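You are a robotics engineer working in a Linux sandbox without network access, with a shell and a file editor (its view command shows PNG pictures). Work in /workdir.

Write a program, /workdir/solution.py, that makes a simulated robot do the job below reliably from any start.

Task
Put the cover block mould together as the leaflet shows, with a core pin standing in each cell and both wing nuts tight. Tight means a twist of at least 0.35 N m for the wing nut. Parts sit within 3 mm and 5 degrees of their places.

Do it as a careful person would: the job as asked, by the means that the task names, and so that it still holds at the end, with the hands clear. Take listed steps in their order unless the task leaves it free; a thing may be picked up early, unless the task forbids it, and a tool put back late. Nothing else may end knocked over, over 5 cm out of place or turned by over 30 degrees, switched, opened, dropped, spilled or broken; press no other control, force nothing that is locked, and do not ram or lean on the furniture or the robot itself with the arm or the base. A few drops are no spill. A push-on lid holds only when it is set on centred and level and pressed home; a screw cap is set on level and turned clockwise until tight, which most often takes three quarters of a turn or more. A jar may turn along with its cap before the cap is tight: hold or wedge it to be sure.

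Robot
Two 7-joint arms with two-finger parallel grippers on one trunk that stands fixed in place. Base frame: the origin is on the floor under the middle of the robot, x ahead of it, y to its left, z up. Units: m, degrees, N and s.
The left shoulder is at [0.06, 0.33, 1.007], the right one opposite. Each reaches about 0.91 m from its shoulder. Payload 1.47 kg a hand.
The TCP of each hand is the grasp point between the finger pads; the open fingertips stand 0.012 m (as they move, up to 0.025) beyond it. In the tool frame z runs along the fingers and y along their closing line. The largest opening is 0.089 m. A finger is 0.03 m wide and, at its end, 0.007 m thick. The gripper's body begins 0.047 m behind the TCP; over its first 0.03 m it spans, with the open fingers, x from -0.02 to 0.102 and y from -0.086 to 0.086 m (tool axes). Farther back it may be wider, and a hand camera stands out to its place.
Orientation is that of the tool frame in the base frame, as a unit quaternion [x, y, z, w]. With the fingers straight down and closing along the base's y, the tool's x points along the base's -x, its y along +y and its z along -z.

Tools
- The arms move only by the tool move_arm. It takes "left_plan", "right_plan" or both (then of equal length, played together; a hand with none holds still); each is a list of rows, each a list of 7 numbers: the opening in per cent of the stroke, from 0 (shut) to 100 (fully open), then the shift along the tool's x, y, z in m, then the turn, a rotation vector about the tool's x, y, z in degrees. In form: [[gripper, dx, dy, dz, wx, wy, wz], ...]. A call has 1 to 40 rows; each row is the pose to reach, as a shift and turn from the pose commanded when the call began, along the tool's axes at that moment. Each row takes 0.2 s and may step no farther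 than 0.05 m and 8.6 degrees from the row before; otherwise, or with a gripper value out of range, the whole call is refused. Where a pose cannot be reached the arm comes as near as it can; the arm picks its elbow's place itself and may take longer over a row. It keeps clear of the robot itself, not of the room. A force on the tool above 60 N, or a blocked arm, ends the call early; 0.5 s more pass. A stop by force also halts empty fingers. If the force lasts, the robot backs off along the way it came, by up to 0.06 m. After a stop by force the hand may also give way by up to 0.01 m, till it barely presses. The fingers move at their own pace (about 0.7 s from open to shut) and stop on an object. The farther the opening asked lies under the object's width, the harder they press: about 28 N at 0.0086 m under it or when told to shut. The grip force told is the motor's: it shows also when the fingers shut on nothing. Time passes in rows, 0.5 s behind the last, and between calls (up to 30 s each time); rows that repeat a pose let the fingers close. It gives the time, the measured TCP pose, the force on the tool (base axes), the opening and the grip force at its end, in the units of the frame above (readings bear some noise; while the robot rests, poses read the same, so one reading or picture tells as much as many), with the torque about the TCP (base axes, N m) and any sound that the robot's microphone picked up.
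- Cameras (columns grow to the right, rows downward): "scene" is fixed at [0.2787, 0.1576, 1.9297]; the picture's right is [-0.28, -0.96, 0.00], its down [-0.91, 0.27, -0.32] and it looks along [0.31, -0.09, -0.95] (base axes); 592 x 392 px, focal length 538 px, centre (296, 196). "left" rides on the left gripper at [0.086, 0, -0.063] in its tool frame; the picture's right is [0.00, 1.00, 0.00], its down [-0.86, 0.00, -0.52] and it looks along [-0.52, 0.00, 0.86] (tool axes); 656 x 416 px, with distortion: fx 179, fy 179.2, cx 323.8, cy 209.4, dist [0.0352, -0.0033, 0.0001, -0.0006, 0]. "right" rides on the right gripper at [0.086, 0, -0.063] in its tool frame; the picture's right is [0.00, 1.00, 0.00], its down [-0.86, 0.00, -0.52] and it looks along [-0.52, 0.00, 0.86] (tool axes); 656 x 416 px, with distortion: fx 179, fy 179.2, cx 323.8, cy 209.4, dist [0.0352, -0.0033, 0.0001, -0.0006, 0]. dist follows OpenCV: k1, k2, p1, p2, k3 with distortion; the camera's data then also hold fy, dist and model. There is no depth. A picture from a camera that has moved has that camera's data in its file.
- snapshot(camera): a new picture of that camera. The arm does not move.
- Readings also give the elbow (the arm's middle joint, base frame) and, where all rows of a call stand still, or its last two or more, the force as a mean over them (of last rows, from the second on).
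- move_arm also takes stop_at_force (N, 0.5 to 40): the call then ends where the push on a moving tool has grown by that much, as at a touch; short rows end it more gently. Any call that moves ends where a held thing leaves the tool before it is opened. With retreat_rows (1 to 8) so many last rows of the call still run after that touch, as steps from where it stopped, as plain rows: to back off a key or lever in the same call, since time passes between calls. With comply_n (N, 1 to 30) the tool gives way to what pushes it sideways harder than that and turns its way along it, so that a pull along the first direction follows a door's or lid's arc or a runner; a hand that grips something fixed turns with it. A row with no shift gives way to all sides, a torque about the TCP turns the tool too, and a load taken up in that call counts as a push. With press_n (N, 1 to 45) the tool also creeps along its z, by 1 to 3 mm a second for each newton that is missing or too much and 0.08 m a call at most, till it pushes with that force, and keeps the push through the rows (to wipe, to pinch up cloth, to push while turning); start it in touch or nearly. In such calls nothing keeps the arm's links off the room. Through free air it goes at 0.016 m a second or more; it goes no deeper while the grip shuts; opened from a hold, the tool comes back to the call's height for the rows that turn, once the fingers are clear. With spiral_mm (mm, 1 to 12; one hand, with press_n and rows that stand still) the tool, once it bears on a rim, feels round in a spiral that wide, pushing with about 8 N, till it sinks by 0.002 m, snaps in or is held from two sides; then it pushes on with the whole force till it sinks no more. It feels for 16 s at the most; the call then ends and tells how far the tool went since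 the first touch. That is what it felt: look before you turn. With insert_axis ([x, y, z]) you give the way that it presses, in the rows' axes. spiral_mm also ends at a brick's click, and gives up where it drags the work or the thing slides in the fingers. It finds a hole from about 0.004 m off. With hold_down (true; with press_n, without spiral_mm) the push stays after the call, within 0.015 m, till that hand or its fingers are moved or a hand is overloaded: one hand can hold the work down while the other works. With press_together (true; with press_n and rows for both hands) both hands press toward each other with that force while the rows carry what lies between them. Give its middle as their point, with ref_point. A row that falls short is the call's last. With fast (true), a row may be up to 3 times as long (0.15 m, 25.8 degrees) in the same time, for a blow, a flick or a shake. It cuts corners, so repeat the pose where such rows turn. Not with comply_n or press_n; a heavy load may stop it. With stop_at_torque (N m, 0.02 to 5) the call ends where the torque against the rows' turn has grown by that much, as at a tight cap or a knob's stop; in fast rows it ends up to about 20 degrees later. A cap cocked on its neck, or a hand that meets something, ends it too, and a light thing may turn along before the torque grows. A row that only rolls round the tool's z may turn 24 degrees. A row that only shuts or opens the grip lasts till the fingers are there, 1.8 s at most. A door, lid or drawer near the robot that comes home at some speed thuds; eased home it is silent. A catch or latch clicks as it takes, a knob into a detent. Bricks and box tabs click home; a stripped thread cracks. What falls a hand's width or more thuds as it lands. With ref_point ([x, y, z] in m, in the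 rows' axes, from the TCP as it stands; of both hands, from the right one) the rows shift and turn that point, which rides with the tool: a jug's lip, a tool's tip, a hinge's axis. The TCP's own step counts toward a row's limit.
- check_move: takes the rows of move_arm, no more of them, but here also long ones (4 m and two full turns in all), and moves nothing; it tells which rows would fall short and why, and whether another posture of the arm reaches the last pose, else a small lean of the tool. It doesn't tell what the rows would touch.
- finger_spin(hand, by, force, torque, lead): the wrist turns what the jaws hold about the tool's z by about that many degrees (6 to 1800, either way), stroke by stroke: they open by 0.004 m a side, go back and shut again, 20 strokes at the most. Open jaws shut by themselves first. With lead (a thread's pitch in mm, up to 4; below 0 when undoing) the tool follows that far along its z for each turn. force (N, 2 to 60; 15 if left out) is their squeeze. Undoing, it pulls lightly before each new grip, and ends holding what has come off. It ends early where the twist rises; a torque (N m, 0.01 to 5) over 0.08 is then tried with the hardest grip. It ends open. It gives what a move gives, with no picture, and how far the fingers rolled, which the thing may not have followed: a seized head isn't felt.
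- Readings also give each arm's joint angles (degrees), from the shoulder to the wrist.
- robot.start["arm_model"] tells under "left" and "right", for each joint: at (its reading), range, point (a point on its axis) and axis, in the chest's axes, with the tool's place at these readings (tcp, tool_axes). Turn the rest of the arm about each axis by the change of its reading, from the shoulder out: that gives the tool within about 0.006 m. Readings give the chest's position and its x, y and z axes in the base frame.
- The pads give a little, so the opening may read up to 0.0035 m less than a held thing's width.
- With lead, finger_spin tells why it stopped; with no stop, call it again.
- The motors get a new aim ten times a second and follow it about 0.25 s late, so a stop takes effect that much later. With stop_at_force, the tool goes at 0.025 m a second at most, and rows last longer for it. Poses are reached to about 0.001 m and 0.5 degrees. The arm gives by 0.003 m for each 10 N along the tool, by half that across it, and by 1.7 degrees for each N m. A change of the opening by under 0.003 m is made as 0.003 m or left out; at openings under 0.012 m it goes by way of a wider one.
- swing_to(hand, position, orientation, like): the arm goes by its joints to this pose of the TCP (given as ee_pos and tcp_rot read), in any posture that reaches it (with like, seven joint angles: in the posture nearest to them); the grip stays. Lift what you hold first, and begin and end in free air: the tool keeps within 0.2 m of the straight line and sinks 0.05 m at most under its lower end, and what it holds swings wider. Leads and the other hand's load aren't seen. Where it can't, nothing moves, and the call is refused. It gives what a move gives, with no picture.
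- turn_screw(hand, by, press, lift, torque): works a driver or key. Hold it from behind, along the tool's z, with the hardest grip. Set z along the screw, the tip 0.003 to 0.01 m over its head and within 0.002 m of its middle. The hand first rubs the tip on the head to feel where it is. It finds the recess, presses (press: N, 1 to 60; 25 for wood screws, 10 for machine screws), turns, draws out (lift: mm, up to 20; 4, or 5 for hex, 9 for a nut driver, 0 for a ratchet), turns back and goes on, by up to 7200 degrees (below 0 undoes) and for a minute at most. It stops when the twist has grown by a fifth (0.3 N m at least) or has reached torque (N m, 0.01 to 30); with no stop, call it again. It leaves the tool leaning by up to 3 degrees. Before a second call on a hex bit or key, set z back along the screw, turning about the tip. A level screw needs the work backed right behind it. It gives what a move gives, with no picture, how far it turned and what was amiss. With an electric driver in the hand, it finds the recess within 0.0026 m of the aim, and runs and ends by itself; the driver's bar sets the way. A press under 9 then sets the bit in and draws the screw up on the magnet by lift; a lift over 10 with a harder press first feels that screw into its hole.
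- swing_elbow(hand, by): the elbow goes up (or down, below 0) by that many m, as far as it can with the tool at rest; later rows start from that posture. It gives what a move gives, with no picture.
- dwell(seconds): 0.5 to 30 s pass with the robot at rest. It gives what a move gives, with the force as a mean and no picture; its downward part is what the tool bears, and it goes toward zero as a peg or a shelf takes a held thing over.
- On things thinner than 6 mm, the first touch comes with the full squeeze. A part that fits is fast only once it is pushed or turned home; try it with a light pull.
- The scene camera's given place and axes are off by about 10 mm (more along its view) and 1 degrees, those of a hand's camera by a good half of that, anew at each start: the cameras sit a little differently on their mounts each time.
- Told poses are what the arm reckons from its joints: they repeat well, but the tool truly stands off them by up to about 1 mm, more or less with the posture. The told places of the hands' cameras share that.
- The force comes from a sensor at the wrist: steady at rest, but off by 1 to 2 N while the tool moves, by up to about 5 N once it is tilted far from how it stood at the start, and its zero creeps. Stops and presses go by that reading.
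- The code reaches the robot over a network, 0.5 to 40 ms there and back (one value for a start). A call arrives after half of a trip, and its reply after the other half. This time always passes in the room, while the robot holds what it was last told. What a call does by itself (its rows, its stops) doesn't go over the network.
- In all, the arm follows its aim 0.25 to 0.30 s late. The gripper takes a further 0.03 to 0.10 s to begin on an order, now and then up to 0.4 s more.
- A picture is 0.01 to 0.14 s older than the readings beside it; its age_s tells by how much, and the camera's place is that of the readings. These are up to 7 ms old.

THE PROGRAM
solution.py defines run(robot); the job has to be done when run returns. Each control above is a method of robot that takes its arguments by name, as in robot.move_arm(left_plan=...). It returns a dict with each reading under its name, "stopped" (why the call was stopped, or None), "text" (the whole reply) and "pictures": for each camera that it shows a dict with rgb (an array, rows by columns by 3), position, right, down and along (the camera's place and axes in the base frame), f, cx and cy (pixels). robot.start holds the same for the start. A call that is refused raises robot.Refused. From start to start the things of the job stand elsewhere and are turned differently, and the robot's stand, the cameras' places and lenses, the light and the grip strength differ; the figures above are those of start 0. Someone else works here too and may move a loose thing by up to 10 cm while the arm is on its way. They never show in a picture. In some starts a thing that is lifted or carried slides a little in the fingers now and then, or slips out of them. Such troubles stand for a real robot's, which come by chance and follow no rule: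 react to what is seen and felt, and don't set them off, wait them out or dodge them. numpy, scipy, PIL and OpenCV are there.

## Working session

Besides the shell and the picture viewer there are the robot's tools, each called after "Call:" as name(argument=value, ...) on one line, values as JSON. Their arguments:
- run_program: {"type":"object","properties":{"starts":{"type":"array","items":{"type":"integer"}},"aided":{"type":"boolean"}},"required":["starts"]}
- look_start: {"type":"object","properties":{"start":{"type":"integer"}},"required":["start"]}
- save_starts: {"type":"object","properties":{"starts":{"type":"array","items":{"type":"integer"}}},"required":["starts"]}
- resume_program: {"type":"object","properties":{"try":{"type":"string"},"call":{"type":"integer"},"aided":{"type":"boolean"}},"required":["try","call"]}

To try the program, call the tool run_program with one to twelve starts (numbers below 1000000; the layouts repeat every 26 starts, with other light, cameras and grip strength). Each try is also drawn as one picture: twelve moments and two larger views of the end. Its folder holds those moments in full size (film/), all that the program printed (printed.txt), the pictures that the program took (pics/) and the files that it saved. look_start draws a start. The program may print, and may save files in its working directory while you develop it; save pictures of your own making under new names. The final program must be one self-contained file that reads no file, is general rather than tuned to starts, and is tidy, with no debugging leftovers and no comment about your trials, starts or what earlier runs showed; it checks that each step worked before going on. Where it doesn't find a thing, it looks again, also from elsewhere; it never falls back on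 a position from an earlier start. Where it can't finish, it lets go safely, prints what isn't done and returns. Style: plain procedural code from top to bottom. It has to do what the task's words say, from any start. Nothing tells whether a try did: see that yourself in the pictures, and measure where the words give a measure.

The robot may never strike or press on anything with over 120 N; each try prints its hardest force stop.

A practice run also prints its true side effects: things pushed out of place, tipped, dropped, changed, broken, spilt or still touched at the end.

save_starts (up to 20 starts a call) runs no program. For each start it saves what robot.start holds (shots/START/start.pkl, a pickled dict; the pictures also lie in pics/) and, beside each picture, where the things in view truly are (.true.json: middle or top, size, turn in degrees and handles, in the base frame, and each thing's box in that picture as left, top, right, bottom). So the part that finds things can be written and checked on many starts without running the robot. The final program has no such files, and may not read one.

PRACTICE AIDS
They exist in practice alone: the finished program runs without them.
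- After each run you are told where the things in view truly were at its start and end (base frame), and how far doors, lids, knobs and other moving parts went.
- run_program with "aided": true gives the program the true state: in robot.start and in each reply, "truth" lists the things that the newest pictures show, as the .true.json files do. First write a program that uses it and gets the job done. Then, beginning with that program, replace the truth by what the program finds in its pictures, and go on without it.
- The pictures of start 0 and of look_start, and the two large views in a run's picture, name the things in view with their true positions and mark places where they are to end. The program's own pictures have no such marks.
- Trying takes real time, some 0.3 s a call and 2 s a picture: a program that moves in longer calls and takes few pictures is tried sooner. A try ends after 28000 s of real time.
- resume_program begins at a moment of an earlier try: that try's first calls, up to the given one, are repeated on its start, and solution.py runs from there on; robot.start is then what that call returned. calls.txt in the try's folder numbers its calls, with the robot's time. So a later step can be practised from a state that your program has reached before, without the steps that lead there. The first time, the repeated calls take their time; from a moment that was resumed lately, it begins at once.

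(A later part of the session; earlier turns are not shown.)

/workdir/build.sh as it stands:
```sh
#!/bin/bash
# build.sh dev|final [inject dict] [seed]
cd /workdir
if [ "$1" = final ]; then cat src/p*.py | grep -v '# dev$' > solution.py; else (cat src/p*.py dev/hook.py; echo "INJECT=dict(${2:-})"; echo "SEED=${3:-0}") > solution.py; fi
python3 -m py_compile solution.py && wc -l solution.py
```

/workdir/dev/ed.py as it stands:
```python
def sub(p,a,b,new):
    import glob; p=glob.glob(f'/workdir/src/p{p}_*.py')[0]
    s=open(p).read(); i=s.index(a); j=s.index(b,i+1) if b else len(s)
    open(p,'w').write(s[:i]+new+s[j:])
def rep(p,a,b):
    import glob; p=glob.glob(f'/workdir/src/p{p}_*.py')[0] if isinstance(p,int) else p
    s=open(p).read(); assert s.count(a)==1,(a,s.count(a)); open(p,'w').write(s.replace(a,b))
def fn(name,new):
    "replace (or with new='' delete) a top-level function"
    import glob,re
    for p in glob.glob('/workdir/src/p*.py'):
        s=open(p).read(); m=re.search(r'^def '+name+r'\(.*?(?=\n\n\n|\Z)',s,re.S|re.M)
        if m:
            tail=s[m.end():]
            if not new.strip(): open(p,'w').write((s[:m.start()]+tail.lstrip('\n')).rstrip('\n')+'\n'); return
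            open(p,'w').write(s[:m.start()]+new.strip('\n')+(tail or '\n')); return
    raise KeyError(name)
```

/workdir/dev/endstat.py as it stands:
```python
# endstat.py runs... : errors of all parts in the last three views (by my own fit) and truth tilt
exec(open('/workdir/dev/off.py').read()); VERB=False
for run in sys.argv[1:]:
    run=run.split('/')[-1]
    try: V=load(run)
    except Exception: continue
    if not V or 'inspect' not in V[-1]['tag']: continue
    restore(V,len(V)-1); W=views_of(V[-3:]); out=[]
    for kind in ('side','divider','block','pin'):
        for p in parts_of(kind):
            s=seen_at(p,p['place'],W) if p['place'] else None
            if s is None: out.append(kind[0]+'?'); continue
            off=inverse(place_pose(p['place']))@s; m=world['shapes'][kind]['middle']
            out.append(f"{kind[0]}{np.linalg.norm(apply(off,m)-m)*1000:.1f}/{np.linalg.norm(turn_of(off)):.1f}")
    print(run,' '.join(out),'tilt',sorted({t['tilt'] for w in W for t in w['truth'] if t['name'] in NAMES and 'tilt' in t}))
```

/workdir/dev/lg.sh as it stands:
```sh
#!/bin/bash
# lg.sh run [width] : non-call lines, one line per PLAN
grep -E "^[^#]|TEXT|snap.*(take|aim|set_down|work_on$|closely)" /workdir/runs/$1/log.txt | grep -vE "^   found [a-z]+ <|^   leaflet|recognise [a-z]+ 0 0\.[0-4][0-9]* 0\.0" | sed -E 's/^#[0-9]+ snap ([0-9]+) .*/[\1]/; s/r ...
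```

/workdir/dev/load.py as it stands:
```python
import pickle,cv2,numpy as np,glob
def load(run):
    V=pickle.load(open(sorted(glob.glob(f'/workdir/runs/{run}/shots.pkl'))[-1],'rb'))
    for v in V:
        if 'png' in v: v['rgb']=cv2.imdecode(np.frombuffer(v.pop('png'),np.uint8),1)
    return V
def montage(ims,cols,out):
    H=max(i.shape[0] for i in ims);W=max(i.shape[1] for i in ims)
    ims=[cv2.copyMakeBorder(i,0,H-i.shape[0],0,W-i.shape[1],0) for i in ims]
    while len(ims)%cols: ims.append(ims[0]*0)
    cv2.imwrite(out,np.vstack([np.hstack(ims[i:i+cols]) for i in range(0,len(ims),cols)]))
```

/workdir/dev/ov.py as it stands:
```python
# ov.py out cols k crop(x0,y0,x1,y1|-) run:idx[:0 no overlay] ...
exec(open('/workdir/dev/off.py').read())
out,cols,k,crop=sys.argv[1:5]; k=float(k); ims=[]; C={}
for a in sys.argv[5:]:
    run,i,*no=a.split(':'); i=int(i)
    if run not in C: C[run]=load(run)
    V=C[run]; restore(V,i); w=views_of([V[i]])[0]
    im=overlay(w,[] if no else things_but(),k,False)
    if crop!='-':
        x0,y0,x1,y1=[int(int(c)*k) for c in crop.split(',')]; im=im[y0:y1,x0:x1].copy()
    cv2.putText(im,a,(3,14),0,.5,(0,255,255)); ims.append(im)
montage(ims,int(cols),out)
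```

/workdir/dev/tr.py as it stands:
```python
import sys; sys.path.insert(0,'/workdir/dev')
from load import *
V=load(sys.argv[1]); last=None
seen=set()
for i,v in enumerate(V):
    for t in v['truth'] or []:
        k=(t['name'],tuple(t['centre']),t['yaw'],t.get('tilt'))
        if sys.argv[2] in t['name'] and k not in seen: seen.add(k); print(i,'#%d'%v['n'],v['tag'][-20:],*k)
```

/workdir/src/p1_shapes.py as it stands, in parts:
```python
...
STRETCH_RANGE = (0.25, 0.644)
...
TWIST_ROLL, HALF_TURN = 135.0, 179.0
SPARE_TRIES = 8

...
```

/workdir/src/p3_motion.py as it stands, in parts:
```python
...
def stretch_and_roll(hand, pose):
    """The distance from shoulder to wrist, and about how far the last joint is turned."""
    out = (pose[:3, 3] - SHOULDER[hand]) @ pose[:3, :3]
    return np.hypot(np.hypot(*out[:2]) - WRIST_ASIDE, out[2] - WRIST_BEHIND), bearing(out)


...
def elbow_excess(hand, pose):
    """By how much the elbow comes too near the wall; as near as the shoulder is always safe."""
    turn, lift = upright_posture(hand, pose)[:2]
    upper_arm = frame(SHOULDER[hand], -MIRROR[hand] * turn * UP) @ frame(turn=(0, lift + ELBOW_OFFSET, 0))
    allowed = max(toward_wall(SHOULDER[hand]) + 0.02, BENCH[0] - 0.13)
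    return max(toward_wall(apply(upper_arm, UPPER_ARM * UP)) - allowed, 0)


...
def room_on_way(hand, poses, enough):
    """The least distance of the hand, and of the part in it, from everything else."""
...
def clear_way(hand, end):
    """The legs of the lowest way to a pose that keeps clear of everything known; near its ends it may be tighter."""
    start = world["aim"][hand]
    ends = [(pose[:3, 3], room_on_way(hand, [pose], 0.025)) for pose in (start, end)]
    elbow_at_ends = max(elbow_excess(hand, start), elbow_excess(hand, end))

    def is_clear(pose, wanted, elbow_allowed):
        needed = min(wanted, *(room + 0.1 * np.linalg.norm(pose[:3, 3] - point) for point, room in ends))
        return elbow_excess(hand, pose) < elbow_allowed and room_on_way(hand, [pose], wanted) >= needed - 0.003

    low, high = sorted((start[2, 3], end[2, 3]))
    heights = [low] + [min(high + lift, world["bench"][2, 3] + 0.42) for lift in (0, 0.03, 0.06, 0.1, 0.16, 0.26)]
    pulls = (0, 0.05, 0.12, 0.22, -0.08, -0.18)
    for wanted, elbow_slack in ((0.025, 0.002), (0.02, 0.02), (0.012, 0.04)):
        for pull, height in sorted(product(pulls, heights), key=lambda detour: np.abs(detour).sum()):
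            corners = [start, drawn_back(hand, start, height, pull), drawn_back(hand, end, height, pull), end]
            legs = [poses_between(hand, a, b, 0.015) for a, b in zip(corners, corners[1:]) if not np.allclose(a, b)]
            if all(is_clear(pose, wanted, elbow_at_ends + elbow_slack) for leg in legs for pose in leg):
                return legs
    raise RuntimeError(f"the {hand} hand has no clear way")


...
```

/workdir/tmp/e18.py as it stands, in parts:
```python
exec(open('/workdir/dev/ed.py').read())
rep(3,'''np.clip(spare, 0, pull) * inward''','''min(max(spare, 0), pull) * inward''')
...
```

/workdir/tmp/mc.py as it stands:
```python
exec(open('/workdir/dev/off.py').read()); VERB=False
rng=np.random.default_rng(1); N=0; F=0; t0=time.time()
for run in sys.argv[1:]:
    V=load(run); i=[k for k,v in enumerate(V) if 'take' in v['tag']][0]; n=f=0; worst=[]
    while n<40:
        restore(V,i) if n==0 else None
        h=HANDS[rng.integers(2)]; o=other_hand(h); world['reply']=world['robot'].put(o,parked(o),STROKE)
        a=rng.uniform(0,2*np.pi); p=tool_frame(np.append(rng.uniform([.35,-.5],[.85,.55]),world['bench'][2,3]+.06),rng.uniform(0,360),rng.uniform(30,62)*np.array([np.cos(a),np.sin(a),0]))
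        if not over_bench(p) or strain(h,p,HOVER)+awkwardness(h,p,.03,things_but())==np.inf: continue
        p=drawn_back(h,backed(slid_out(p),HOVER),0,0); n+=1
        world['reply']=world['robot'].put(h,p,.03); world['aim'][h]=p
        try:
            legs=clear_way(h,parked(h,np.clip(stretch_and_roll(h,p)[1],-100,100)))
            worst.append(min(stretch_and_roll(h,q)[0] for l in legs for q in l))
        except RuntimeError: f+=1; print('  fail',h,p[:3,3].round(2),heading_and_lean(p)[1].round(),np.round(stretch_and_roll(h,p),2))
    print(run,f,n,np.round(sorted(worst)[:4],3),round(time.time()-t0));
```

```bash
cd /workdir && cat > tmp/e19.py <<'EOF'
exec(open('/workdir/dev/ed.py').read())
rep(3,'''    elbow_at_ends = max(elbow_excess(hand, start), elbow_excess(hand, end))
''','''    elbow_at_ends = max(elbow_excess(hand, start), elbow_excess(hand, end))
    least_stretch = min(STRETCH_RANGE[0], *(stretch_and_roll(hand, pose)[0] - 0.01 for pose in (start, end)))
''')
rep(3,'''        return elbow_excess(hand, pose) < elbow_allowed and room_on_way(hand, [pose], wanted) >= needed - 0.003
''','''        return (elbow_excess(hand, pose) < elbow_allowed and stretch_and_roll(hand, pose)[0] > least_stretch
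                and room_on_way(hand, [pose], wanted) >= needed - 0.003)
''')
rep(1,'SPARE_TRIES = 8','SPARE_TRIES = 12')
EOF
python3 tmp/e19.py; sed -i 's/n<40/n<120/' tmp/mc.py; python3 tmp/mc.py 029_start3 029_start0 026_start16 026_start21 026_start22 026_start6 026_start15; for r in 029_start1 029_start9; do dev/lg.sh $r 900 | grep -B3 -A2 "pin does not sit"; done
```

```text
029_start3 0 120 [0.248 0.253 0.254 0.27 ] 10
029_start0 0 120 [0.252 0.257 0.26  0.261] 18
  fail right [0.49 0.26 0.84] [-18. -48.   0.] [ 0.63 79.72]
026_start16 1 120 [0.261 0.265 0.27  0.272] 26
026_start21 0 120 [0.25  0.252 0.258 0.259] 33
026_start22 0 120 [0.243 0.259 0.262 0.268] 40
026_start6 0 120 [0.242 0.25  0.251 0.251] 48
026_start15 0 120 [0.229 0.241 0.262 0.264] 65
 PRINT Setback: a pin slipped out of the fingers [85] [86] [87] [88] r 0 .93 .82 found pin fitted .93 sits [-3.7 -1.8 .6] [3.5 -7.5 -0] 
PLAN pin (0, 0, -12.0, 0) left 120 .03 [-7. -4. 0] False [89] r 0 .95 .76 [90] r 0 .78 .21 r 3 .64 .49 ih [.4 -. 9.6] [. -.2 -0] plate .93 [-.2 -.5 0] [. . .1] short -3.2 r 0 .55 .59 r 14 .80 .51 r 0 .85 .21 r 0 .68 .70 
PLAN pin (56.0, 0, -12.0, 0) right 57 .03 [-. -. 0] False [94] r 0 .95 .79 [95] r 0 .88 .5 ih [.3 -.1 1] [. .7 0] plate .95 [. .2 0] [. . .02] short -1.0 r 0 .31 .91 r 1 1.0 .85 r 0 1.0 .75 r 0 .88 1.0 [99] [100] [101] r 0 .99 .83 sits [. -.6 .4] [-. .2 -0] r 0 .93 .83 sits [.1 -.2 .2] [-. -.2 -0] r 0 .95 .83 sits [2.3 -.5 .5] [.3 3.5 -0] 
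 PRINT Setback: a pin does not sit in its place [102] [103] [104] [105] r 0 .93 .80 found pin fitted .93 sits [2.2 -.3 .5] [.6 3.8 -0] 
PLAN pin (0, 0, -12.0, 0) left 97 .03 [4. -. 0] False [106] r 0 .91 .75 [107] r 0 .86 .16 ih [.9 .1 1.3] [-. .5 -0] plate .92 [-.3 .5 0] [. . .12] short 1.0 r 0 .19 .54 r 1 .7 .98 r 2 .9 .96 r 0 .58 .51 r 0 .86 .70 [111] [112] [113] r 0 .96 .83 sits [-.2 -.5 .2] [-.2 -.3 0] r 0 .96 .83 sits [-.1 . .1] [.1 -.2 -0] r 0 .93 .82 sits [-.3 -.2 0] [.4 -.5 0] 
 PRINT The mould is put together. cpu 137.542 
PLAN pin (-56.0, 0, -12.0, 0) right 57 .03 [-. -. 0] False [70] r 0 .92 .83 [71] r 0 .73 .5 ih [1.6 .2 1.2] [-.1 2.2 -0] plate .75 [-.2 .2 -0] [. . -.05] short -.8 r 0 .83 .64 
PLAN pin (0, 0, -12.0, 0) right 55 .03 [-. . 0] False [73] r 0 .9 .77 [74] r 0 .61 .5 ih [.5 -.2 .8] [. 1.1 -0] plate .84 [-.4 -.3 -0] [. . -.01] short -.5 r 0 .82 1.0 
PLAN pin (56.0, 0, -12.0, 0) right 55 .03 [-. . 0] False [76] r 0 .97 .80 [77] r 0 .92 .5 ih [.9 -. .6] [-. 1.4 -0] plate .81 [-.1 .1 -0] [. . .08] short -.3 r 0 .75 1.0 r 11 .91 1.0 r 0 .73 .92 r 1 .93 .94 r 0 .84 1.0 [81] [82] [83] r 0 .96 .83 sits [-.4 -.1 .4] [.3 -.1 -0] r 0 .89 .85 sits [1.6 -. .6] [.1 2.4 -0] 
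 PRINT Setback: a pin does not sit in its place r 0 .98 .83 sits [.2 -.6 .7] [.3 -.2 -0] [84] [85] [86] [87] r 0 .93 .84 found pin fitted .93 sits [1.6 .1 .8] [.1 2.6 -0] 
PLAN pin (0, 0, -12.0, 0) right 88 .03 [3. -. 0] False [88] r 0 1.0 .76 [89] r 0 .71 .5 ih [.6 -.2 .8] [. 1.2 0] plate .82 [-.2 -.4 -0] [. . .02] short -.1 r 0 .80 .88 r 11 1.0 .87 r 0 .95 .75 r 0 .68 1.0 [93] [94] [95] r 0 .96 .83 sits [-.4 -.2 .2] [.4 . -0] r 0 .93 .86 sits [.2 -.2 .2] [.2 .1 -0] r 0 1.0 .83 sits [.2 -.6 .3] [.2 -.2 -0] 
 PRINT The mould is put together. cpu 104.992 
```

```bash
cd /workdir && ./build.sh dev "side=.4,divider=.4,block=.4,nut=.4,pin=.3" 7
```

```text
1959 solution.py
```

Call:
run_program(starts=[5,6,10,11,12,13,14,15], aided=true)

```text
start 5: the program ran to its end; ended at 1538 s after 880 calls; force stops 0; side effects: none; picture: runs/033_start5/film.png
truly, at the start (base frame, m): mould side middle [0.47, 0.249, 0.759], turned -7.0 degrees; divider plate middle [0.606, -0.155, 0.774], turned -84.0 degrees; end block middle [0.531, 0.489, 0.764], turned -132.0 degrees; mould side middle [0.51, 0.348, 0.759], turned 0.0 degrees; divider plate middle [0.61, -0.202, 0.774], turned -84.0 degrees; end block middle [0.777, -0.09, 0.764], turned -16.0 degrees; core pin middle [0.705, -0.142, 0.782], turned -84.0 degrees; core pin middle [0.709, -0.189, 0.782], turned -84.0 degrees; core pin middle [0.714, -0.236, 0.782], turned -84.0 degrees; wing nut middle [0.631, 0.264, 0.752], turned -151.0 degrees; wing nut middle [0.504, 0.08, 0.752], turned 108.0 degrees
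truly, at the end (base frame, m): mould side middle [0.609, 0.068, 0.774], turned -84.0 degrees; divider plate middle [0.64, 0.097, 0.784], turned 96.0 degrees; end block middle [0.635, 0.168, 0.779], turned -84.0 degrees; mould side middle [0.678, 0.074, 0.774], turned 96.0 degrees; divider plate middle [0.647, 0.045, 0.784], turned -85.0 degrees; end block middle [0.654, -0.026, 0.779], turned 95.0 degrees; core pin middle [0.638, 0.123, 0.78], turned -32.0 degrees; core pin middle [0.644, 0.07, 0.78], turned -72.0 degrees; core pin middle [0.649, 0.018, 0.78], turned 43.0 degrees; wing nut middle [0.634, 0.168, 0.815], turned -153.0 degrees; wing nut middle [0.653, -0.026, 0.815], turned 16.0 degrees
Setback: a side slipped out of the fingers
Setback: a divider slipped out of the fingers
Setback: a block shifted in the fingers
Setback: a block slipped out of the fingers
Setback: a block slipped out of the fingers
Setback: a block could not be reached
Setback: a block could not be reached
Setback: a block could not be reached
Setback: a block could not be reached
Setback: a block slipped out of the fingers
Setback: a nut slipped out of the fingers
Setback: a pin slipped out of the fingers
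Setback: a pin does not sit in its place
The mould is put together.

start 6: the program ran to its end; ended at 1103 s after 644 calls; force stops 0; side effects: none; picture: runs/033_start6/film.png
truly, at the start (base frame, m): mould side middle [0.802, 0.273, 0.761], turned -86.0 degrees; divider plate middle [0.576, -0.015, 0.777], turned -89.0 degrees; end block middle [0.44, 0.164, 0.766], turned 156.0 degrees; mould side middle [0.529, 0.437, 0.761], turned -153.0 degrees; divider plate middle [0.577, -0.066, 0.777], turned -89.0 degrees; end block middle [0.758, -0.004, 0.766], turned -12.0 degrees; core pin middle [0.676, -0.008, 0.785], turned -89.0 degrees; core pin middle [0.677, -0.058, 0.785], turned -89.0 degrees; core pin middle [0.678, -0.109, 0.785], turned -89.0 degrees; wing nut middle [0.709, 0.622, 0.753], turned -8.0 degrees; wing nut middle [0.727, -0.198, 0.753], turned -139.0 degrees
truly, at the end (base frame, m): mould side middle [0.668, 0.206, 0.777], turned 91.0 degrees; divider plate middle [0.632, 0.234, 0.787], turned -89.0 degrees; end block middle [0.63, 0.31, 0.782], turned 91.0 degrees; mould side middle [0.594, 0.205, 0.777], turned -89.0 degrees; divider plate middle [0.633, 0.177, 0.787], turned -88.0 degrees; end block middle [0.634, 0.102, 0.782], turned 91.0 degrees; core pin middle [0.63, 0.263, 0.783], turned 78.0 degrees; core pin middle [0.631, 0.206, 0.783], turned -118.0 degrees; core pin middle [0.633, 0.149, 0.783], turned -134.0 degrees; wing nut middle [0.629, 0.31, 0.82], turned -85.0 degrees; wing nut middle [0.633, 0.101, 0.82], turned -102.0 degrees
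Setback: a side slipped out of the fingers
Setback: a side was not gripped
Setback: a block slipped out of the fingers
Setback: a block slipped out of the fingers
Setback: a nut slipped out of the fingers
Setback: a pin slipped out of the fingers
The mould is put together.

start 10: the program ran to its end; ended at 1181 s after 681 calls; force stops 0; side effects: none; picture: runs/033_start10/film.png
truly, at the start (base frame, m): mould side middle [0.434, 0.147, 0.752], turned -172.0 degrees; divider plate middle [0.629, -0.169, 0.769], turned -86.0 degrees; end block middle [0.553, 0.463, 0.757], turned -68.0 degrees; mould side middle [0.609, 0.339, 0.752], turned 170.0 degrees; divider plate middle [0.632, -0.222, 0.769], turned -86.0 degrees; end block middle [0.492, -0.008, 0.757], turned 41.0 degrees; core pin middle [0.728, -0.155, 0.778], turned -86.0 degrees; core pin middle [0.732, -0.209, 0.778], turned -86.0 degrees; core pin middle [0.735, -0.262, 0.778], turned -86.0 degrees; wing nut middle [0.785, 0.408, 0.744], turned -129.0 degrees; wing nut middle [0.804, -0.031, 0.744], turned 123.0 degrees
truly, at the end (base frame, m): mould side middle [0.635, 0.051, 0.769], turned -86.0 degrees; divider plate middle [0.672, 0.084, 0.78], turned -86.0 degrees; end block middle [0.667, 0.163, 0.774], turned -86.0 degrees; mould side middle [0.712, 0.056, 0.769], turned 94.0 degrees; divider plate middle [0.675, 0.024, 0.78], turned -86.0 degrees; end block middle [0.682, -0.058, 0.774], turned 94.0 degrees; core pin middle [0.67, 0.113, 0.775], turned 5.0 degrees; core pin middle [0.674, 0.053, 0.775], turned -8.0 degrees; core pin middle [0.678, -0.007, 0.775], turned 4.0 degrees; wing nut middle [0.666, 0.163, 0.814], turned -47.0 degrees; wing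 nut middle [0.681, -0.057, 0.814], turned 173.0 degrees
Setback: a side slipped out of the fingers
Setback: a side is no longer where it was
Setback: a nut slipped out of the fingers
Setback: a pin slipped out of the fingers
Setback: a pin does not sit in its place
Setback: a pin was not gripped
Setback: a pin was not gripped
The mould is put together.

start 11: the program ran to its end; ended at 1189 s after 735 calls; force stops 0; side effects: none; picture: runs/033_start11/film.png
truly, at the start (base frame, m): mould side middle [0.539, 0.277, 0.751], turned 9.0 degrees; divider plate middle [0.605, -0.127, 0.767], turned -86.0 degrees; end block middle [0.446, 0.488, 0.756], turned 110.0 degrees; mould side middle [0.714, 0.437, 0.751], turned 111.0 degrees; divider plate middle [0.609, -0.176, 0.767], turned -86.0 degrees; end block middle [0.599, -0.245, 0.756], turned -58.0 degrees; core pin middle [0.705, -0.115, 0.775], turned -86.0 degrees; core pin middle [0.708, -0.165, 0.775], turned -86.0 degrees; core pin middle [0.712, -0.214, 0.775], turned -86.0 degrees; wing nut middle [0.423, 0.335, 0.744], turned 106.0 degrees; wing nut middle [0.511, -0.066, 0.744], turned 105.0 degrees
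truly, at the end (base frame, m): mould side middle [0.613, 0.094, 0.767], turned -86.0 degrees; divider plate middle [0.648, 0.124, 0.777], turned -86.0 degrees; end block middle [0.642, 0.198, 0.772], turned 94.0 degrees; mould side middle [0.685, 0.099, 0.767], turned 94.0 degrees; divider plate middle [0.652, 0.07, 0.777], turned 94.0 degrees; end block middle [0.657, -0.004, 0.772], turned -86.0 degrees; core pin middle [0.645, 0.152, 0.773], turned -52.0 degrees; core pin middle [0.649, 0.097, 0.773], turned 17.0 degrees; core pin middle [0.653, 0.042, 0.773], turned -3.0 degrees; wing nut middle [0.642, 0.198, 0.808], turned -11.0 degrees; wing nut middle [0.656, -0.004, 0.808], turned 32.0 degrees
Setback: a side slipped out of the fingers
Setback: a divider slipped out of the fingers
Setback: a block shifted in the fingers
Setback: a block slipped out of the fingers
Setback: a pin slipped out of the fingers
Setback: a pin slipped out of the fingers
Setback: a pin does not sit in its place
Setback: a pin does not sit in its place
The mould is put together.

start 12: the program ran to its end; ended at 1302 s after 777 calls; force stops 0; side effects: none; picture: runs/033_start12/film.png
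truly, at the start (base frame, m): mould side middle [0.745, 0.122, 0.767], turned -15.0 degrees; divider plate middle [0.612, -0.276, 0.783], turned -96.0 degrees; end block middle [0.665, 0.331, 0.772], turned 90.0 degrees; mould side middle [0.725, 0.211, 0.767], turned -12.0 degrees; divider plate middle [0.607, -0.325, 0.783], turned -96.0 degrees; end block middle [0.518, -0.377, 0.772], turned 104.0 degrees; core pin middle [0.712, -0.283, 0.791], turned -96.0 degrees; core pin middle [0.707, -0.332, 0.791], turned -96.0 degrees; core pin middle [0.702, -0.38, 0.791], turned -96.0 degrees; wing nut middle [0.778, 0.36, 0.76], turned -21.0 degrees; wing nut middle [0.807, -0.153, 0.76], turned 71.0 degrees
truly, at the end (base frame, m): mould side middle [0.661, -0.06, 0.783], turned -96.0 degrees; divider plate middle [0.699, -0.036, 0.793], turned -96.0 degrees; end block middle [0.707, 0.037, 0.788], turned 83.0 degrees; mould side middle [0.732, -0.068, 0.783], turned 84.0 degrees; divider plate middle [0.694, -0.091, 0.793], turned -96.0 degrees; end block middle [0.686, -0.164, 0.788], turned 83.0 degrees; core pin middle [0.702, -0.009, 0.789], turned -60.0 degrees; core pin middle [0.696, -0.063, 0.789], turned -65.0 degrees; core pin middle [0.69, -0.118, 0.789], turned -5.0 degrees; wing nut middle [0.707, 0.037, 0.825], turned -24.0 degrees; wing nut middle [0.685, -0.164, 0.825], turned -163.0 degrees
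Setback: a side is no longer where it was
Setback: a side slipped out of the fingers
Setback: a divider slipped out of the fingers
Setback: a nut slipped out of the fingers
Setback: a pin slipped out of the fingers
The mould is put together.

start 13: the program ran to its end; ended at 878 s after 546 calls; force stops 0; side effects: none; picture: runs/033_start13/film.png
truly, at the start (base frame, m): mould side middle [0.779, 0.189, 0.758], turned 104.0 degrees; divider plate middle [0.653, -0.184, 0.775], turned -82.0 degrees; end block middle [0.618, 0.42, 0.763], turned -91.0 degrees; mould side middle [0.444, 0.146, 0.758], turned -130.0 degrees; divider plate middle [0.66, -0.235, 0.775], turned -82.0 degrees; end block middle [0.496, -0.278, 0.763], turned -64.0 degrees; core pin middle [0.751, -0.164, 0.783], turned -82.0 degrees; core pin middle [0.759, -0.215, 0.783], turned -82.0 degrees; core pin middle [0.766, -0.266, 0.783], turned -82.0 degrees; wing nut middle [0.73, 0.403, 0.751], turned -81.0 degrees; wing nut middle [0.714, -0.361, 0.751], turned 30.0 degrees
truly, at the end (base frame, m): mould side middle [0.719, 0.047, 0.775], turned 98.0 degrees; divider plate middle [0.678, 0.07, 0.785], turned -82.0 degrees; end block middle [0.667, 0.148, 0.78], turned -82.0 degrees; mould side middle [0.645, 0.036, 0.775], turned -82.0 degrees; divider plate middle [0.687, 0.013, 0.785], turned -82.0 degrees; end block middle [0.697, -0.064, 0.78], turned -82.0 degrees; core pin middle [0.674, 0.099, 0.781], turned 7.0 degrees; core pin middle [0.682, 0.041, 0.781], turned 9.0 degrees; core pin middle [0.69, -0.016, 0.781], turned 8.0 degrees; wing nut middle [0.667, 0.147, 0.819], turned -6.0 degrees; wing nut middle [0.697, -0.064, 0.819],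 turned -145.0 degrees
Setback: a side slipped out of the fingers
Setback: a nut slipped out of the fingers
Setback: a pin slipped out of the fingers
The mould is put together.

start 14: the program ran to its end; ended at 828 s after 509 calls; force stops 0; side effects: none; picture: runs/033_start14/film.png
truly, at the start (base frame, m): mould side middle [0.609, 0.232, 0.752], turned 3.0 degrees; divider plate middle [0.608, -0.175, 0.768], turned -85.0 degrees; end block middle [0.717, 0.38, 0.757], turned -74.0 degrees; mould side middle [0.527, 0.321, 0.752], turned -13.0 degrees; divider plate middle [0.613, -0.226, 0.768], turned -85.0 degrees; end block middle [0.785, 0.011, 0.757], turned 40.0 degrees; core pin middle [0.707, -0.16, 0.777], turned -85.0 degrees; core pin middle [0.712, -0.211, 0.777], turned -85.0 degrees; core pin middle [0.716, -0.262, 0.777], turned -85.0 degrees; wing nut middle [0.727, 0.491, 0.744], turned -133.0 degrees; wing nut middle [0.655, -0.331, 0.744], turned 29.0 degrees
truly, at the end (base frame, m): mould side middle [0.684, 0.053, 0.768], turned 95.0 degrees; divider plate middle [0.645, 0.078, 0.779], turned -84.0 degrees; end block middle [0.638, 0.154, 0.774], turned -85.0 degrees; mould side middle [0.61, 0.046, 0.768], turned -85.0 degrees; divider plate middle [0.651, 0.021, 0.779], turned -85.0 degrees; end block middle [0.657, -0.056, 0.774], turned 93.0 degrees; core pin middle [0.642, 0.107, 0.775], turned 18.0 degrees; core pin middle [0.648, 0.049, 0.775], turned -11.0 degrees; core pin middle [0.653, -0.008, 0.775], turned -10.0 degrees; wing nut middle [0.638, 0.154, 0.812], turned -144.0 degrees; wing nut middle [0.657, -0.055, 0.812], turned 80.0 degrees
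Setback: a divider slipped out of the fingers
Setback: a block slipped out of the fingers
Setback: a nut slipped out of the fingers
The mould is put together.

start 15: the program ran to its end; ended at 857 s after 534 calls; force stops 0; side effects: none; picture: runs/033_start15/film.png
truly, at the start (base frame, m): mould side middle [0.696, 0.293, 0.76], turned 162.0 degrees; divider plate middle [0.586, -0.119, 0.777], turned -91.0 degrees; end block middle [0.483, 0.424, 0.765], turned 64.0 degrees; mould side middle [0.727, 0.421, 0.76], turned 3.0 degrees; divider plate middle [0.586, -0.173, 0.777], turned -91.0 degrees; end block middle [0.542, -0.308, 0.765], turned 29.0 degrees; core pin middle [0.687, -0.114, 0.785], turned -91.0 degrees; core pin middle [0.686, -0.168, 0.785], turned -91.0 degrees; core pin middle [0.685, -0.221, 0.785], turned -91.0 degrees; wing nut middle [0.725, 0.53, 0.752], turned 5.0 degrees; wing nut middle [0.739, -0.304, 0.752], turned 104.0 degrees
truly, at the end (base frame, m): mould side middle [0.611, 0.099, 0.777], turned -91.0 degrees; divider plate middle [0.651, 0.128, 0.787], turned -91.0 degrees; end block middle [0.653, 0.208, 0.782], turned 89.0 degrees; mould side middle [0.689, 0.098, 0.777], turned 89.0 degrees; divider plate middle [0.65, 0.068, 0.787], turned -91.0 degrees; end block middle [0.649, -0.012, 0.782], turned 89.0 degrees; core pin middle [0.651, 0.158, 0.783], turned -119.0 degrees; core pin middle [0.65, 0.098, 0.783], turned 7.0 degrees; core pin middle [0.649, 0.038, 0.783], turned -2.0 degrees; wing nut middle [0.652, 0.208, 0.822], turned 158.0 degrees; wing nut middle [0.648, -0.012, 0.822], turned 22.0 degrees
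Setback: a divider slipped out of the fingers
Setback: a nut shifted in the fingers
Setback: a nut slipped out of the fingers
Setback: a nut slipped out of the fingers
The mould is put together.
```

```bash
cd /workdir; python3 dev/endstat.py runs/033_* 2>&1 | tail -12; dev/lg.sh 033_start5 330 | grep -E "block" ; python3 dev/tr.py 033_start5 block; grep -l TEXT runs/033*/log.txt
```

```text
033_start10 s0.6/0.4 s1.3/0.9 d1.6/1.5 d1.5/0.3 b1.0/0.3 b0.6/0.5 p1.2/0.2 p0.6/0.5 p0.4/0.3 tilt [0]
033_start11 s0.5/0.2 s0.6/0.6 d0.5/0.8 d1.2/0.7 b0.7/0.9 b0.5/0.5 p0.7/0.2 p0.5/0.6 p0.6/0.5 tilt [0]
033_start12 s1.4/0.3 s1.6/4.7 d2.0/1.2 d2.1/0.9 b1.4/0.6 b1.4/0.6 p1.8/0.3 p1.8/0.2 p1.3/0.3 tilt [0]
033_start13 s0.3/0.1 s0.5/0.2 d0.5/0.5 d0.7/0.3 b0.6/0.6 b0.8/0.4 p0.3/0.3 p0.5/0.4 p0.2/0.6 tilt [0]
033_start14 s0.7/0.4 s1.2/0.1 d0.6/0.8 d0.4/0.4 b0.9/2.4 b0.9/0.6 p0.5/0.2 p0.7/0.7 p0.2/0.2 tilt [0]
033_start15 s1.0/0.2 s1.0/0.5 d1.3/0.2 d1.1/1.1 b0.6/0.6 b1.3/0.7 p1.5/0.5 p1.3/0.5 p1.2/0.9 tilt [0]
033_start5 s0.7/0.4 s0.6/0.1 d0.7/0.5 d0.6/0.9 b0.7/0.5 b0.7/0.6 p0.7/0.1 p0.5/0.2 p0.6/0.6 tilt [0]
033_start6 s1.2/0.3 s0.5/0.6 d0.9/0.8 d1.3/1.2 b1.0/0.3 b1.2/0.6 p0.6/0.8 p0.4/0.7 p0.2/0.6 tilt [0]
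PLAN block (-103.0, 0, 0, 0) left 33 .06 [-. . 0] False [53] r 0 1.0 1.0 [54] r 0 .86 1.0 ih [-.8 -.1 .8] [-.1 . -0] plate .95 [-. .4 0] [. . -0] short 55.2 short again -1.0 
PLAN block (103.0, 0, 0, 0) right 113 .06 [22. -6. 0] False [55] r 0 1.0 1.0 
 PRINT Setback: a block shifted in the fingers 
 PRINT Setback: a block slipped out of the fingers [56] [57] [58] [59] found block bench .92 
PLAN block (103.0, 0, 0, 0) right 114 .06 [22. -6. 0] False [60] r 0 1.0 1.0 
 PRINT Setback: a block slipped out of the fingers [61] [62] [63] [64] r 0 .52 .0 found block bench .94 
PLAN block (103.0, 0, 0, 0) right 221 .07 [22. -21. 0] ('STOPOVER', False, ([.474, -.064, .775])) [65] r 0 .97 .73 
 PRINT Setback: a block could not be reached [66] [67] [68] [69] r 0 .57 .0 found block bench .94 
PLAN block (103.0, 0, 0, 0) right 221 .07 [22. -21. 0] ('STOPOVER', False, ([.474, -.064, .775])) [70] r 0 .90 .66 
 PRINT Setback: a block could not be reached [71] [72] [73] [74] found block bench .94 
PLAN block (103.0, 0, 0, 0) right 280 .07 [22. -21. 0] ('STOPOVER', False, ([.474, -.064, .775])) [75] r 0 .90 .72 
 PRINT Setback: a block could not be reached [76] [77] [78] [79] found block bench .94 
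PLAN block (103.0, 0, 0, 0) right 281 .07 [22. -21. 0] ('STOPOVER', False, ([.474, -.064, .775])) [80] r 0 .90 .67 
 PRINT Setback: a block could not be reached [81] [82] [83] [84] found block bench .96 
PLAN block (103.0, 0, 0, 0) right 341 .07 [22. -21. 0] ('STOPOVER', False, ([.474, -.064, .775])) [85] r 0 .95 .75 
 PRINT INJECT block rise work_on/set_down/travel 
 PRINT Setback: a block slipped out of the fingers [86] [87] [88] [89] found block bench .98 
PLAN block (103.0, 0, 0, 0) right 220 .07 [19. -1. 0] ('STOPOVER', False, ([.497, -.074, .749])) [90] r 0 1.0 .86 [91] r 0 .38 1.0 ih [1.6 . 6.5] [-.1 2.7 .1] [92] [93] [94] [95] r 0 .52 .0 found block bench .87 
PLAN block (103.0, 0, 0, 0) right 33 .06 [-. -. 0] False [96] r 0 1.0 1.0 [97] r 0 .42 .98 r 1 .83 1.0 r 2 .86 1.0 r 3 .89 1.0 ih [-.1 . 6.3] [. .3 -0] plate .95 [-.1 -.1 0] [. . -.02] short -.3 [98] [99] [100] r 0 .97 1.0 sits [-.3 .6 -.1] [.1 -.2 .4] r 0 .93 1.0 sits [-.1 .8 -.2] [-.1 .3 -.2] 
0 #4 survey end block (0.531, 0.489, 0.764) -132.0 0
0 #4 survey end block (0.777, -0.09, 0.764) -16.0 0
14 #44 survey concrete cover block (0.976, -0.238, 0.759) -76.0 0
18 #53 rvey/look_over_bench concrete cover block (0.963, -0.32, 0.759) -98.0 0
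18 #53 rvey/look_over_bench concrete cover block (1.051, -0.291, 0.759) -53.0 0
54 #256 work_on/insert/aim end block (0.634, 0.167, 0.852) -85.0 0
55 #271 work_on/take/confirm end block (0.635, 0.168, 0.779) -84.0 0
56 #281 d_again/look_closely end block (0.779, -0.091, 0.764) -16.0 0
61 #301 d_again/look_closely end block (0.747, -0.09, 0.761) -35.0 90
86 #399 d_again/look_closely end block (0.801, -0.139, 0.761) -48.0 90
91 #419 work_on/set_down end block (0.498, -0.058, 0.819) 85.0 24
92 #429 d_again/look_closely end block (0.499, -0.078, 0.764) 90.0 0
97 #446 work_on/insert/aim end block (0.654, -0.026, 0.847) 95.0 0
98 #458 inspect/look_closely end block (0.654, -0.026, 0.779) 95.0 0
runs/033_start10/log.txt
runs/033_start12/log.txt
runs/033_start6/log.txt
```

```bash
cd /workdir && grep -E "^#(27[1-7]|29[0-7]|31[0-9]|32[0-2]) " runs/033_start5/log.txt | cut -c1-260; grep -h TEXT runs/033*/log.txt | cut -c1-330; python3 dev/ov.py tmp/a.png 2 1.5 120,100,560,400 033_start5:55 033_start5:65 033_start5:62 033_start5:63
```

```text
#271 snap 55 right work_on/take/confirm
#272 t448 work_on/take r [0.772, -0.113, 0.8318] n3 g62 err[0.1 0.2 0.3] 0.1d sr0.623,64  F[0.6, -0.3, 0.6] M[0.02, 0.1, 0.04] gap62.0/0.0 j[11, 59, 2, 54, 22, 58, -73]
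#273 t452 work_on/take/lower r [0.7773, -0.0948, 0.7853] n15 g62 err[ 0.2  0.  -0. ] 0.1d sr0.630,64 {'stop_at_force': 8} F[0.7, -0.3, 0.7] M[0.02, 0.12, 0.05] gap62.0/0.0 j[12, 66, 2, 49, 21, 56, -72]
#274 t454 work_on/take/set_opening r [0.7773, -0.095, 0.7853] n1 g0 err[ 0.2 -0.2 -0. ] 0.3d sr0.630,64  F[1.0, -0.1, 0.5] M[0.03, 0.12, 0.05] gap41.6/27.9 j[12, 66, 2, 49, 21, 56, -72]
#275 t455 work_on/take/rise r [0.7777, -0.095, 0.8498] n7 g0 err[ 0.6 -0.2  0.8] 0.3d sr0.633,62  F[0.6, -0.3, 0.7] M[0.01, 0.1, 0.03] gap19.1/3.7 j[12, 61, 2, 47, 20, 62, -70] STOP row 7 (right hand): the held thing left the tool; the commanded pose is now th
#276 t459 recover/lift_clear r [0.7776, -0.0952, 0.9098] n17 g0 err[-0.1 -0.2  0. ] 0.1d sr0.641,61 {'stop_at_force': 20} F[0.8, -0.4, 0.5] M[0.04, 0.12, 0.04] gap0.0/21.0 j[12, 60, 2, 39, 19, 70, -66]
#277 t461 work_on/find_again/look_closely/set_opening r [0.7776, -0.0952, 0.9098] n1 g89 err[-0.1 -0.2  0. ] 0.1d sr0.641,61  F[0.8, -0.5, 0.5] M[0.05, 0.12, 0.04] gap88.8/0.1 j[12, 60, 2, 39, 19, 70, -66]
#290 t488 work_on/take/approach/travel r [0.7734, -0.1179, 0.8423] SW err[-0.6 -0.2 -0. ] 0.2d sr0.625,64 dj1  F[0.8, -0.2, 0.5] M[0.01, 0.12, 0.04] gap62.0/0.0 j[11, 58, 0, 53, 23, 60, -73]
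#291 snap 60 right work_on/take/confirm
#292 t490 work_on/take r [0.774, -0.1136, 0.8326] n3 g62 err[-0.   0.3  0.4] 0.2d sr0.625,64  F[0.7, 0.0, 0.7] M[-0.01, 0.11, 0.04] gap62.0/0.1 j[11, 60, 0, 52, 23, 59, -73]
#293 t494 work_on/take/lower r [0.779, -0.0954, 0.7866] n15 g62 err[-0.3  0.1  0.6] 0.2d sr0.632,64 {'stop_at_force': 8} F[0.6, -0.1, 0.6] M[-0.01, 0.1, 0.04] gap62.0/0.0 j[12, 67, 1, 47, 22, 57, -72]
#294 t495 work_on/take/set_opening r [0.779, -0.0955, 0.7866] n1 g0 err[-0.3  0.   0.6] 0.1d sr0.632,64  F[-0.3, 0.1, 2.6] M[-0.09, 0.06, 0.01] gap41.6/27.6 j[12, 67, 1, 47, 23, 57, -72]
#295 t497 work_on/take/rise r [0.7789, -0.0958, 0.8485] n7 g0 err[-0.4 -0.3 -1.2] 0.2d sr0.635,62  F[0.6, -0.2, 0.3] M[0.03, 0.1, 0.02] gap0.0/22.0 j[12, 62, 1, 45, 21, 63, -70] STOP row 6 (right hand): the held thing left the tool; the commanded pose is now t
#296 t501 recover/lift_clear r [0.7787, -0.0963, 0.9088] n18 g0 err[-0.2 -0.5  0.3] 0.1d sr0.643,61 {'stop_at_force': 20} F[0.7, -0.4, 0.4] M[0.04, 0.1, 0.04] gap0.0/22.0 j[12, 62, 1, 37, 20, 72, -66]
#297 t502 work_on/find_again/look_closely/set_opening r [0.7787, -0.0963, 0.9088] n1 g89 err[-0.2 -0.5  0.3] 0.1d sr0.643,61  F[0.7, -0.3, 0.5] M[0.04, 0.12, 0.05] gap88.8/0.2 j[12, 62, 1, 37, 20, 72, -66]
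#310 t534 work_on/take/approach/travel r [0.7292, -0.1138, 0.9168] SW err[-0.7  0.1 -0.6] 0.2d sr0.548,-61 dj1  F[0.7, 0.2, 0.1] M[-0.03, 0.12, 0.01] gap73.9/0.0 j[17, 34, -1, 87, 18, 38, 51]
#311 t536 work_on/take/approach/travel r [0.7228, -0.1177, 0.9161] SW err[-0.8 -0.4 -1.3] 0.3d sr0.528,-146 dj2  F[0.9, 0.3, 0.2] M[-0.05, 0.14, 0.03] gap73.9/0.1 j[16, 31, -2, 93, 29, 34, 128]
#312 t537 work_on/take/approach/travel r [0.7229, -0.118, 0.8386] SW err[-0.7 -0.7 -0.5] 0.1d sr0.520,-144 dj1  F[0.9, 0.4, -0.8] M[-0.02, 0.1, 0.02] gap73.9/0.0 j[17, 38, -1, 94, 36, 26, 120]
#313 snap 65 right work_on/take/confirm
#314 t538 work_on/take r [0.7227, -0.1163, 0.8291] n3 g74 err[-0.2 -0.3 -0.4] 0.2d sr0.520,-144  F[0.7, 0.2, 0.2] M[-0.04, 0.11, 0.03] gap73.9/0.0 j[17, 39, -1, 94, 37, 24, 120]
#315 t542 work_on/take/lower r [0.742, -0.0978, 0.7934] n15 g74 err[1.6 0.3 7.2] 0.5d sr0.544,-145 {'stop_at_force': 8} F[1.2, 0.4, 1.3] M[-0.1, 0.21, 0.04] gap73.9/0.1 j[18, 47, -1, 87, 36, 23, 122] STOP row 15 (right hand): the force on the tool changed by a
#316 t543 work_on/take/withdraw r [0.7206, -0.1198, 0.8449] n6 g74 err[-0.3 -1.  -0.6] 0.2d sr0.517,-144  F[1.0, 0.4, 0.1] M[-0.05, 0.14, 0.02] gap73.9/0.0 j[18, 37, -2, 95, 36, 26, 121]
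#317 t547 recover/lift_clear r [0.7208, -0.1204, 0.9046] n17 g74 err[ 0.2 -0.6 -0.3] 0.0d sr0.523,-146 {'stop_at_force': 20} F[0.7, 0.4, 0.1] M[-0.05, 0.1, 0.01] gap73.9/0.0 j[19, 31, -5, 94, 33, 32, 126]
#318 t548 work_on/find_again/look_closely/set_opening r [0.7209, -0.1205, 0.9046] n1 g89 err[ 0.3 -0.7 -0.3] 0.0d sr0.523,-146  F[0.6, 0.6, -0.1] M[-0.07, 0.09, -0.01] gap88.8/0.0 j[19, 31, -5, 94, 33, 32, 126]
#319 t550 work_on/find_again/look_closely/travel r [0.741, -0.1112, 0.916] SW err[-0.8 -0.4 -1.4] 0.2d sr0.612,-145 dj1  F[0.7, 0.4, -0.2] M[-0.05, 0.1, -0.01] gap88.8/0.1 j[19, 46, -1, 61, 1, 63, 145]
#320 snap 66 right work_on/find_again/look_closely
#321 t552 work_on/find_again/look_closely/travel r [0.7346, -0.1124, 0.9162] SW err[-1.1 -0.8 -1.2] 0.2d sr0.607,-60 dj1  F[0.7, 0.4, -0.3] M[-0.05, 0.1, -0.01] gap88.8/0.0 j[18, 44, 0, 64, 0, 62, 60]
#322 snap 67 right work_on/find_again/look_closely
#534 t928 work_on/insert l [0.6748, 0.0451, 0.8225] n3 g0 err[-0.2 -2.8 -7.7] 1.9d sr0.603,-59 TEXT the left tool went since the first touch: [-0.0012, -0.0027, -0.0076] {'press_n': 10, 'spiral_mm': 4, 'insert_axis': [0.02151821552958567, 0.0009088191444962356, 0.999768043322142]} F[3.0, -2.2, 7.7] M[-0.03, -0.17, -0.07] gap18.8
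#738 t1246 work_on/insert r [0.6937, -0.0682, 0.8345] n3 g0 err[ -1.1  -3.8 -11.7] 0.5d sr0.609,62 TEXT the right tool went since the first touch: [-0.0015, -0.004, -0.0118] {'press_n': 10, 'spiral_mm': 4, 'insert_axis': [-0.014821380227469858, -0.0008294409151700289, 0.9998898132874044]} F[0.5, 0.3, 1.0] M[-0.13, 0.12, 0.01] ga
#260 t436 work_on/insert/travel l [0.4576, 0.0594, 0.8992] SW err[-0.6  0.3  2.7] 0.2d sr0.428,-61 dj2 TEXT heard: thud  F[0.1, 0.1, -0.4] M[-0.02, 0.01, 0.0] gap0.0/21.2 j[33, 7, 2, 121, 0, 53, -61] STOP ft hand): the held thing left the tool; the commanded pose is now the measured one
```

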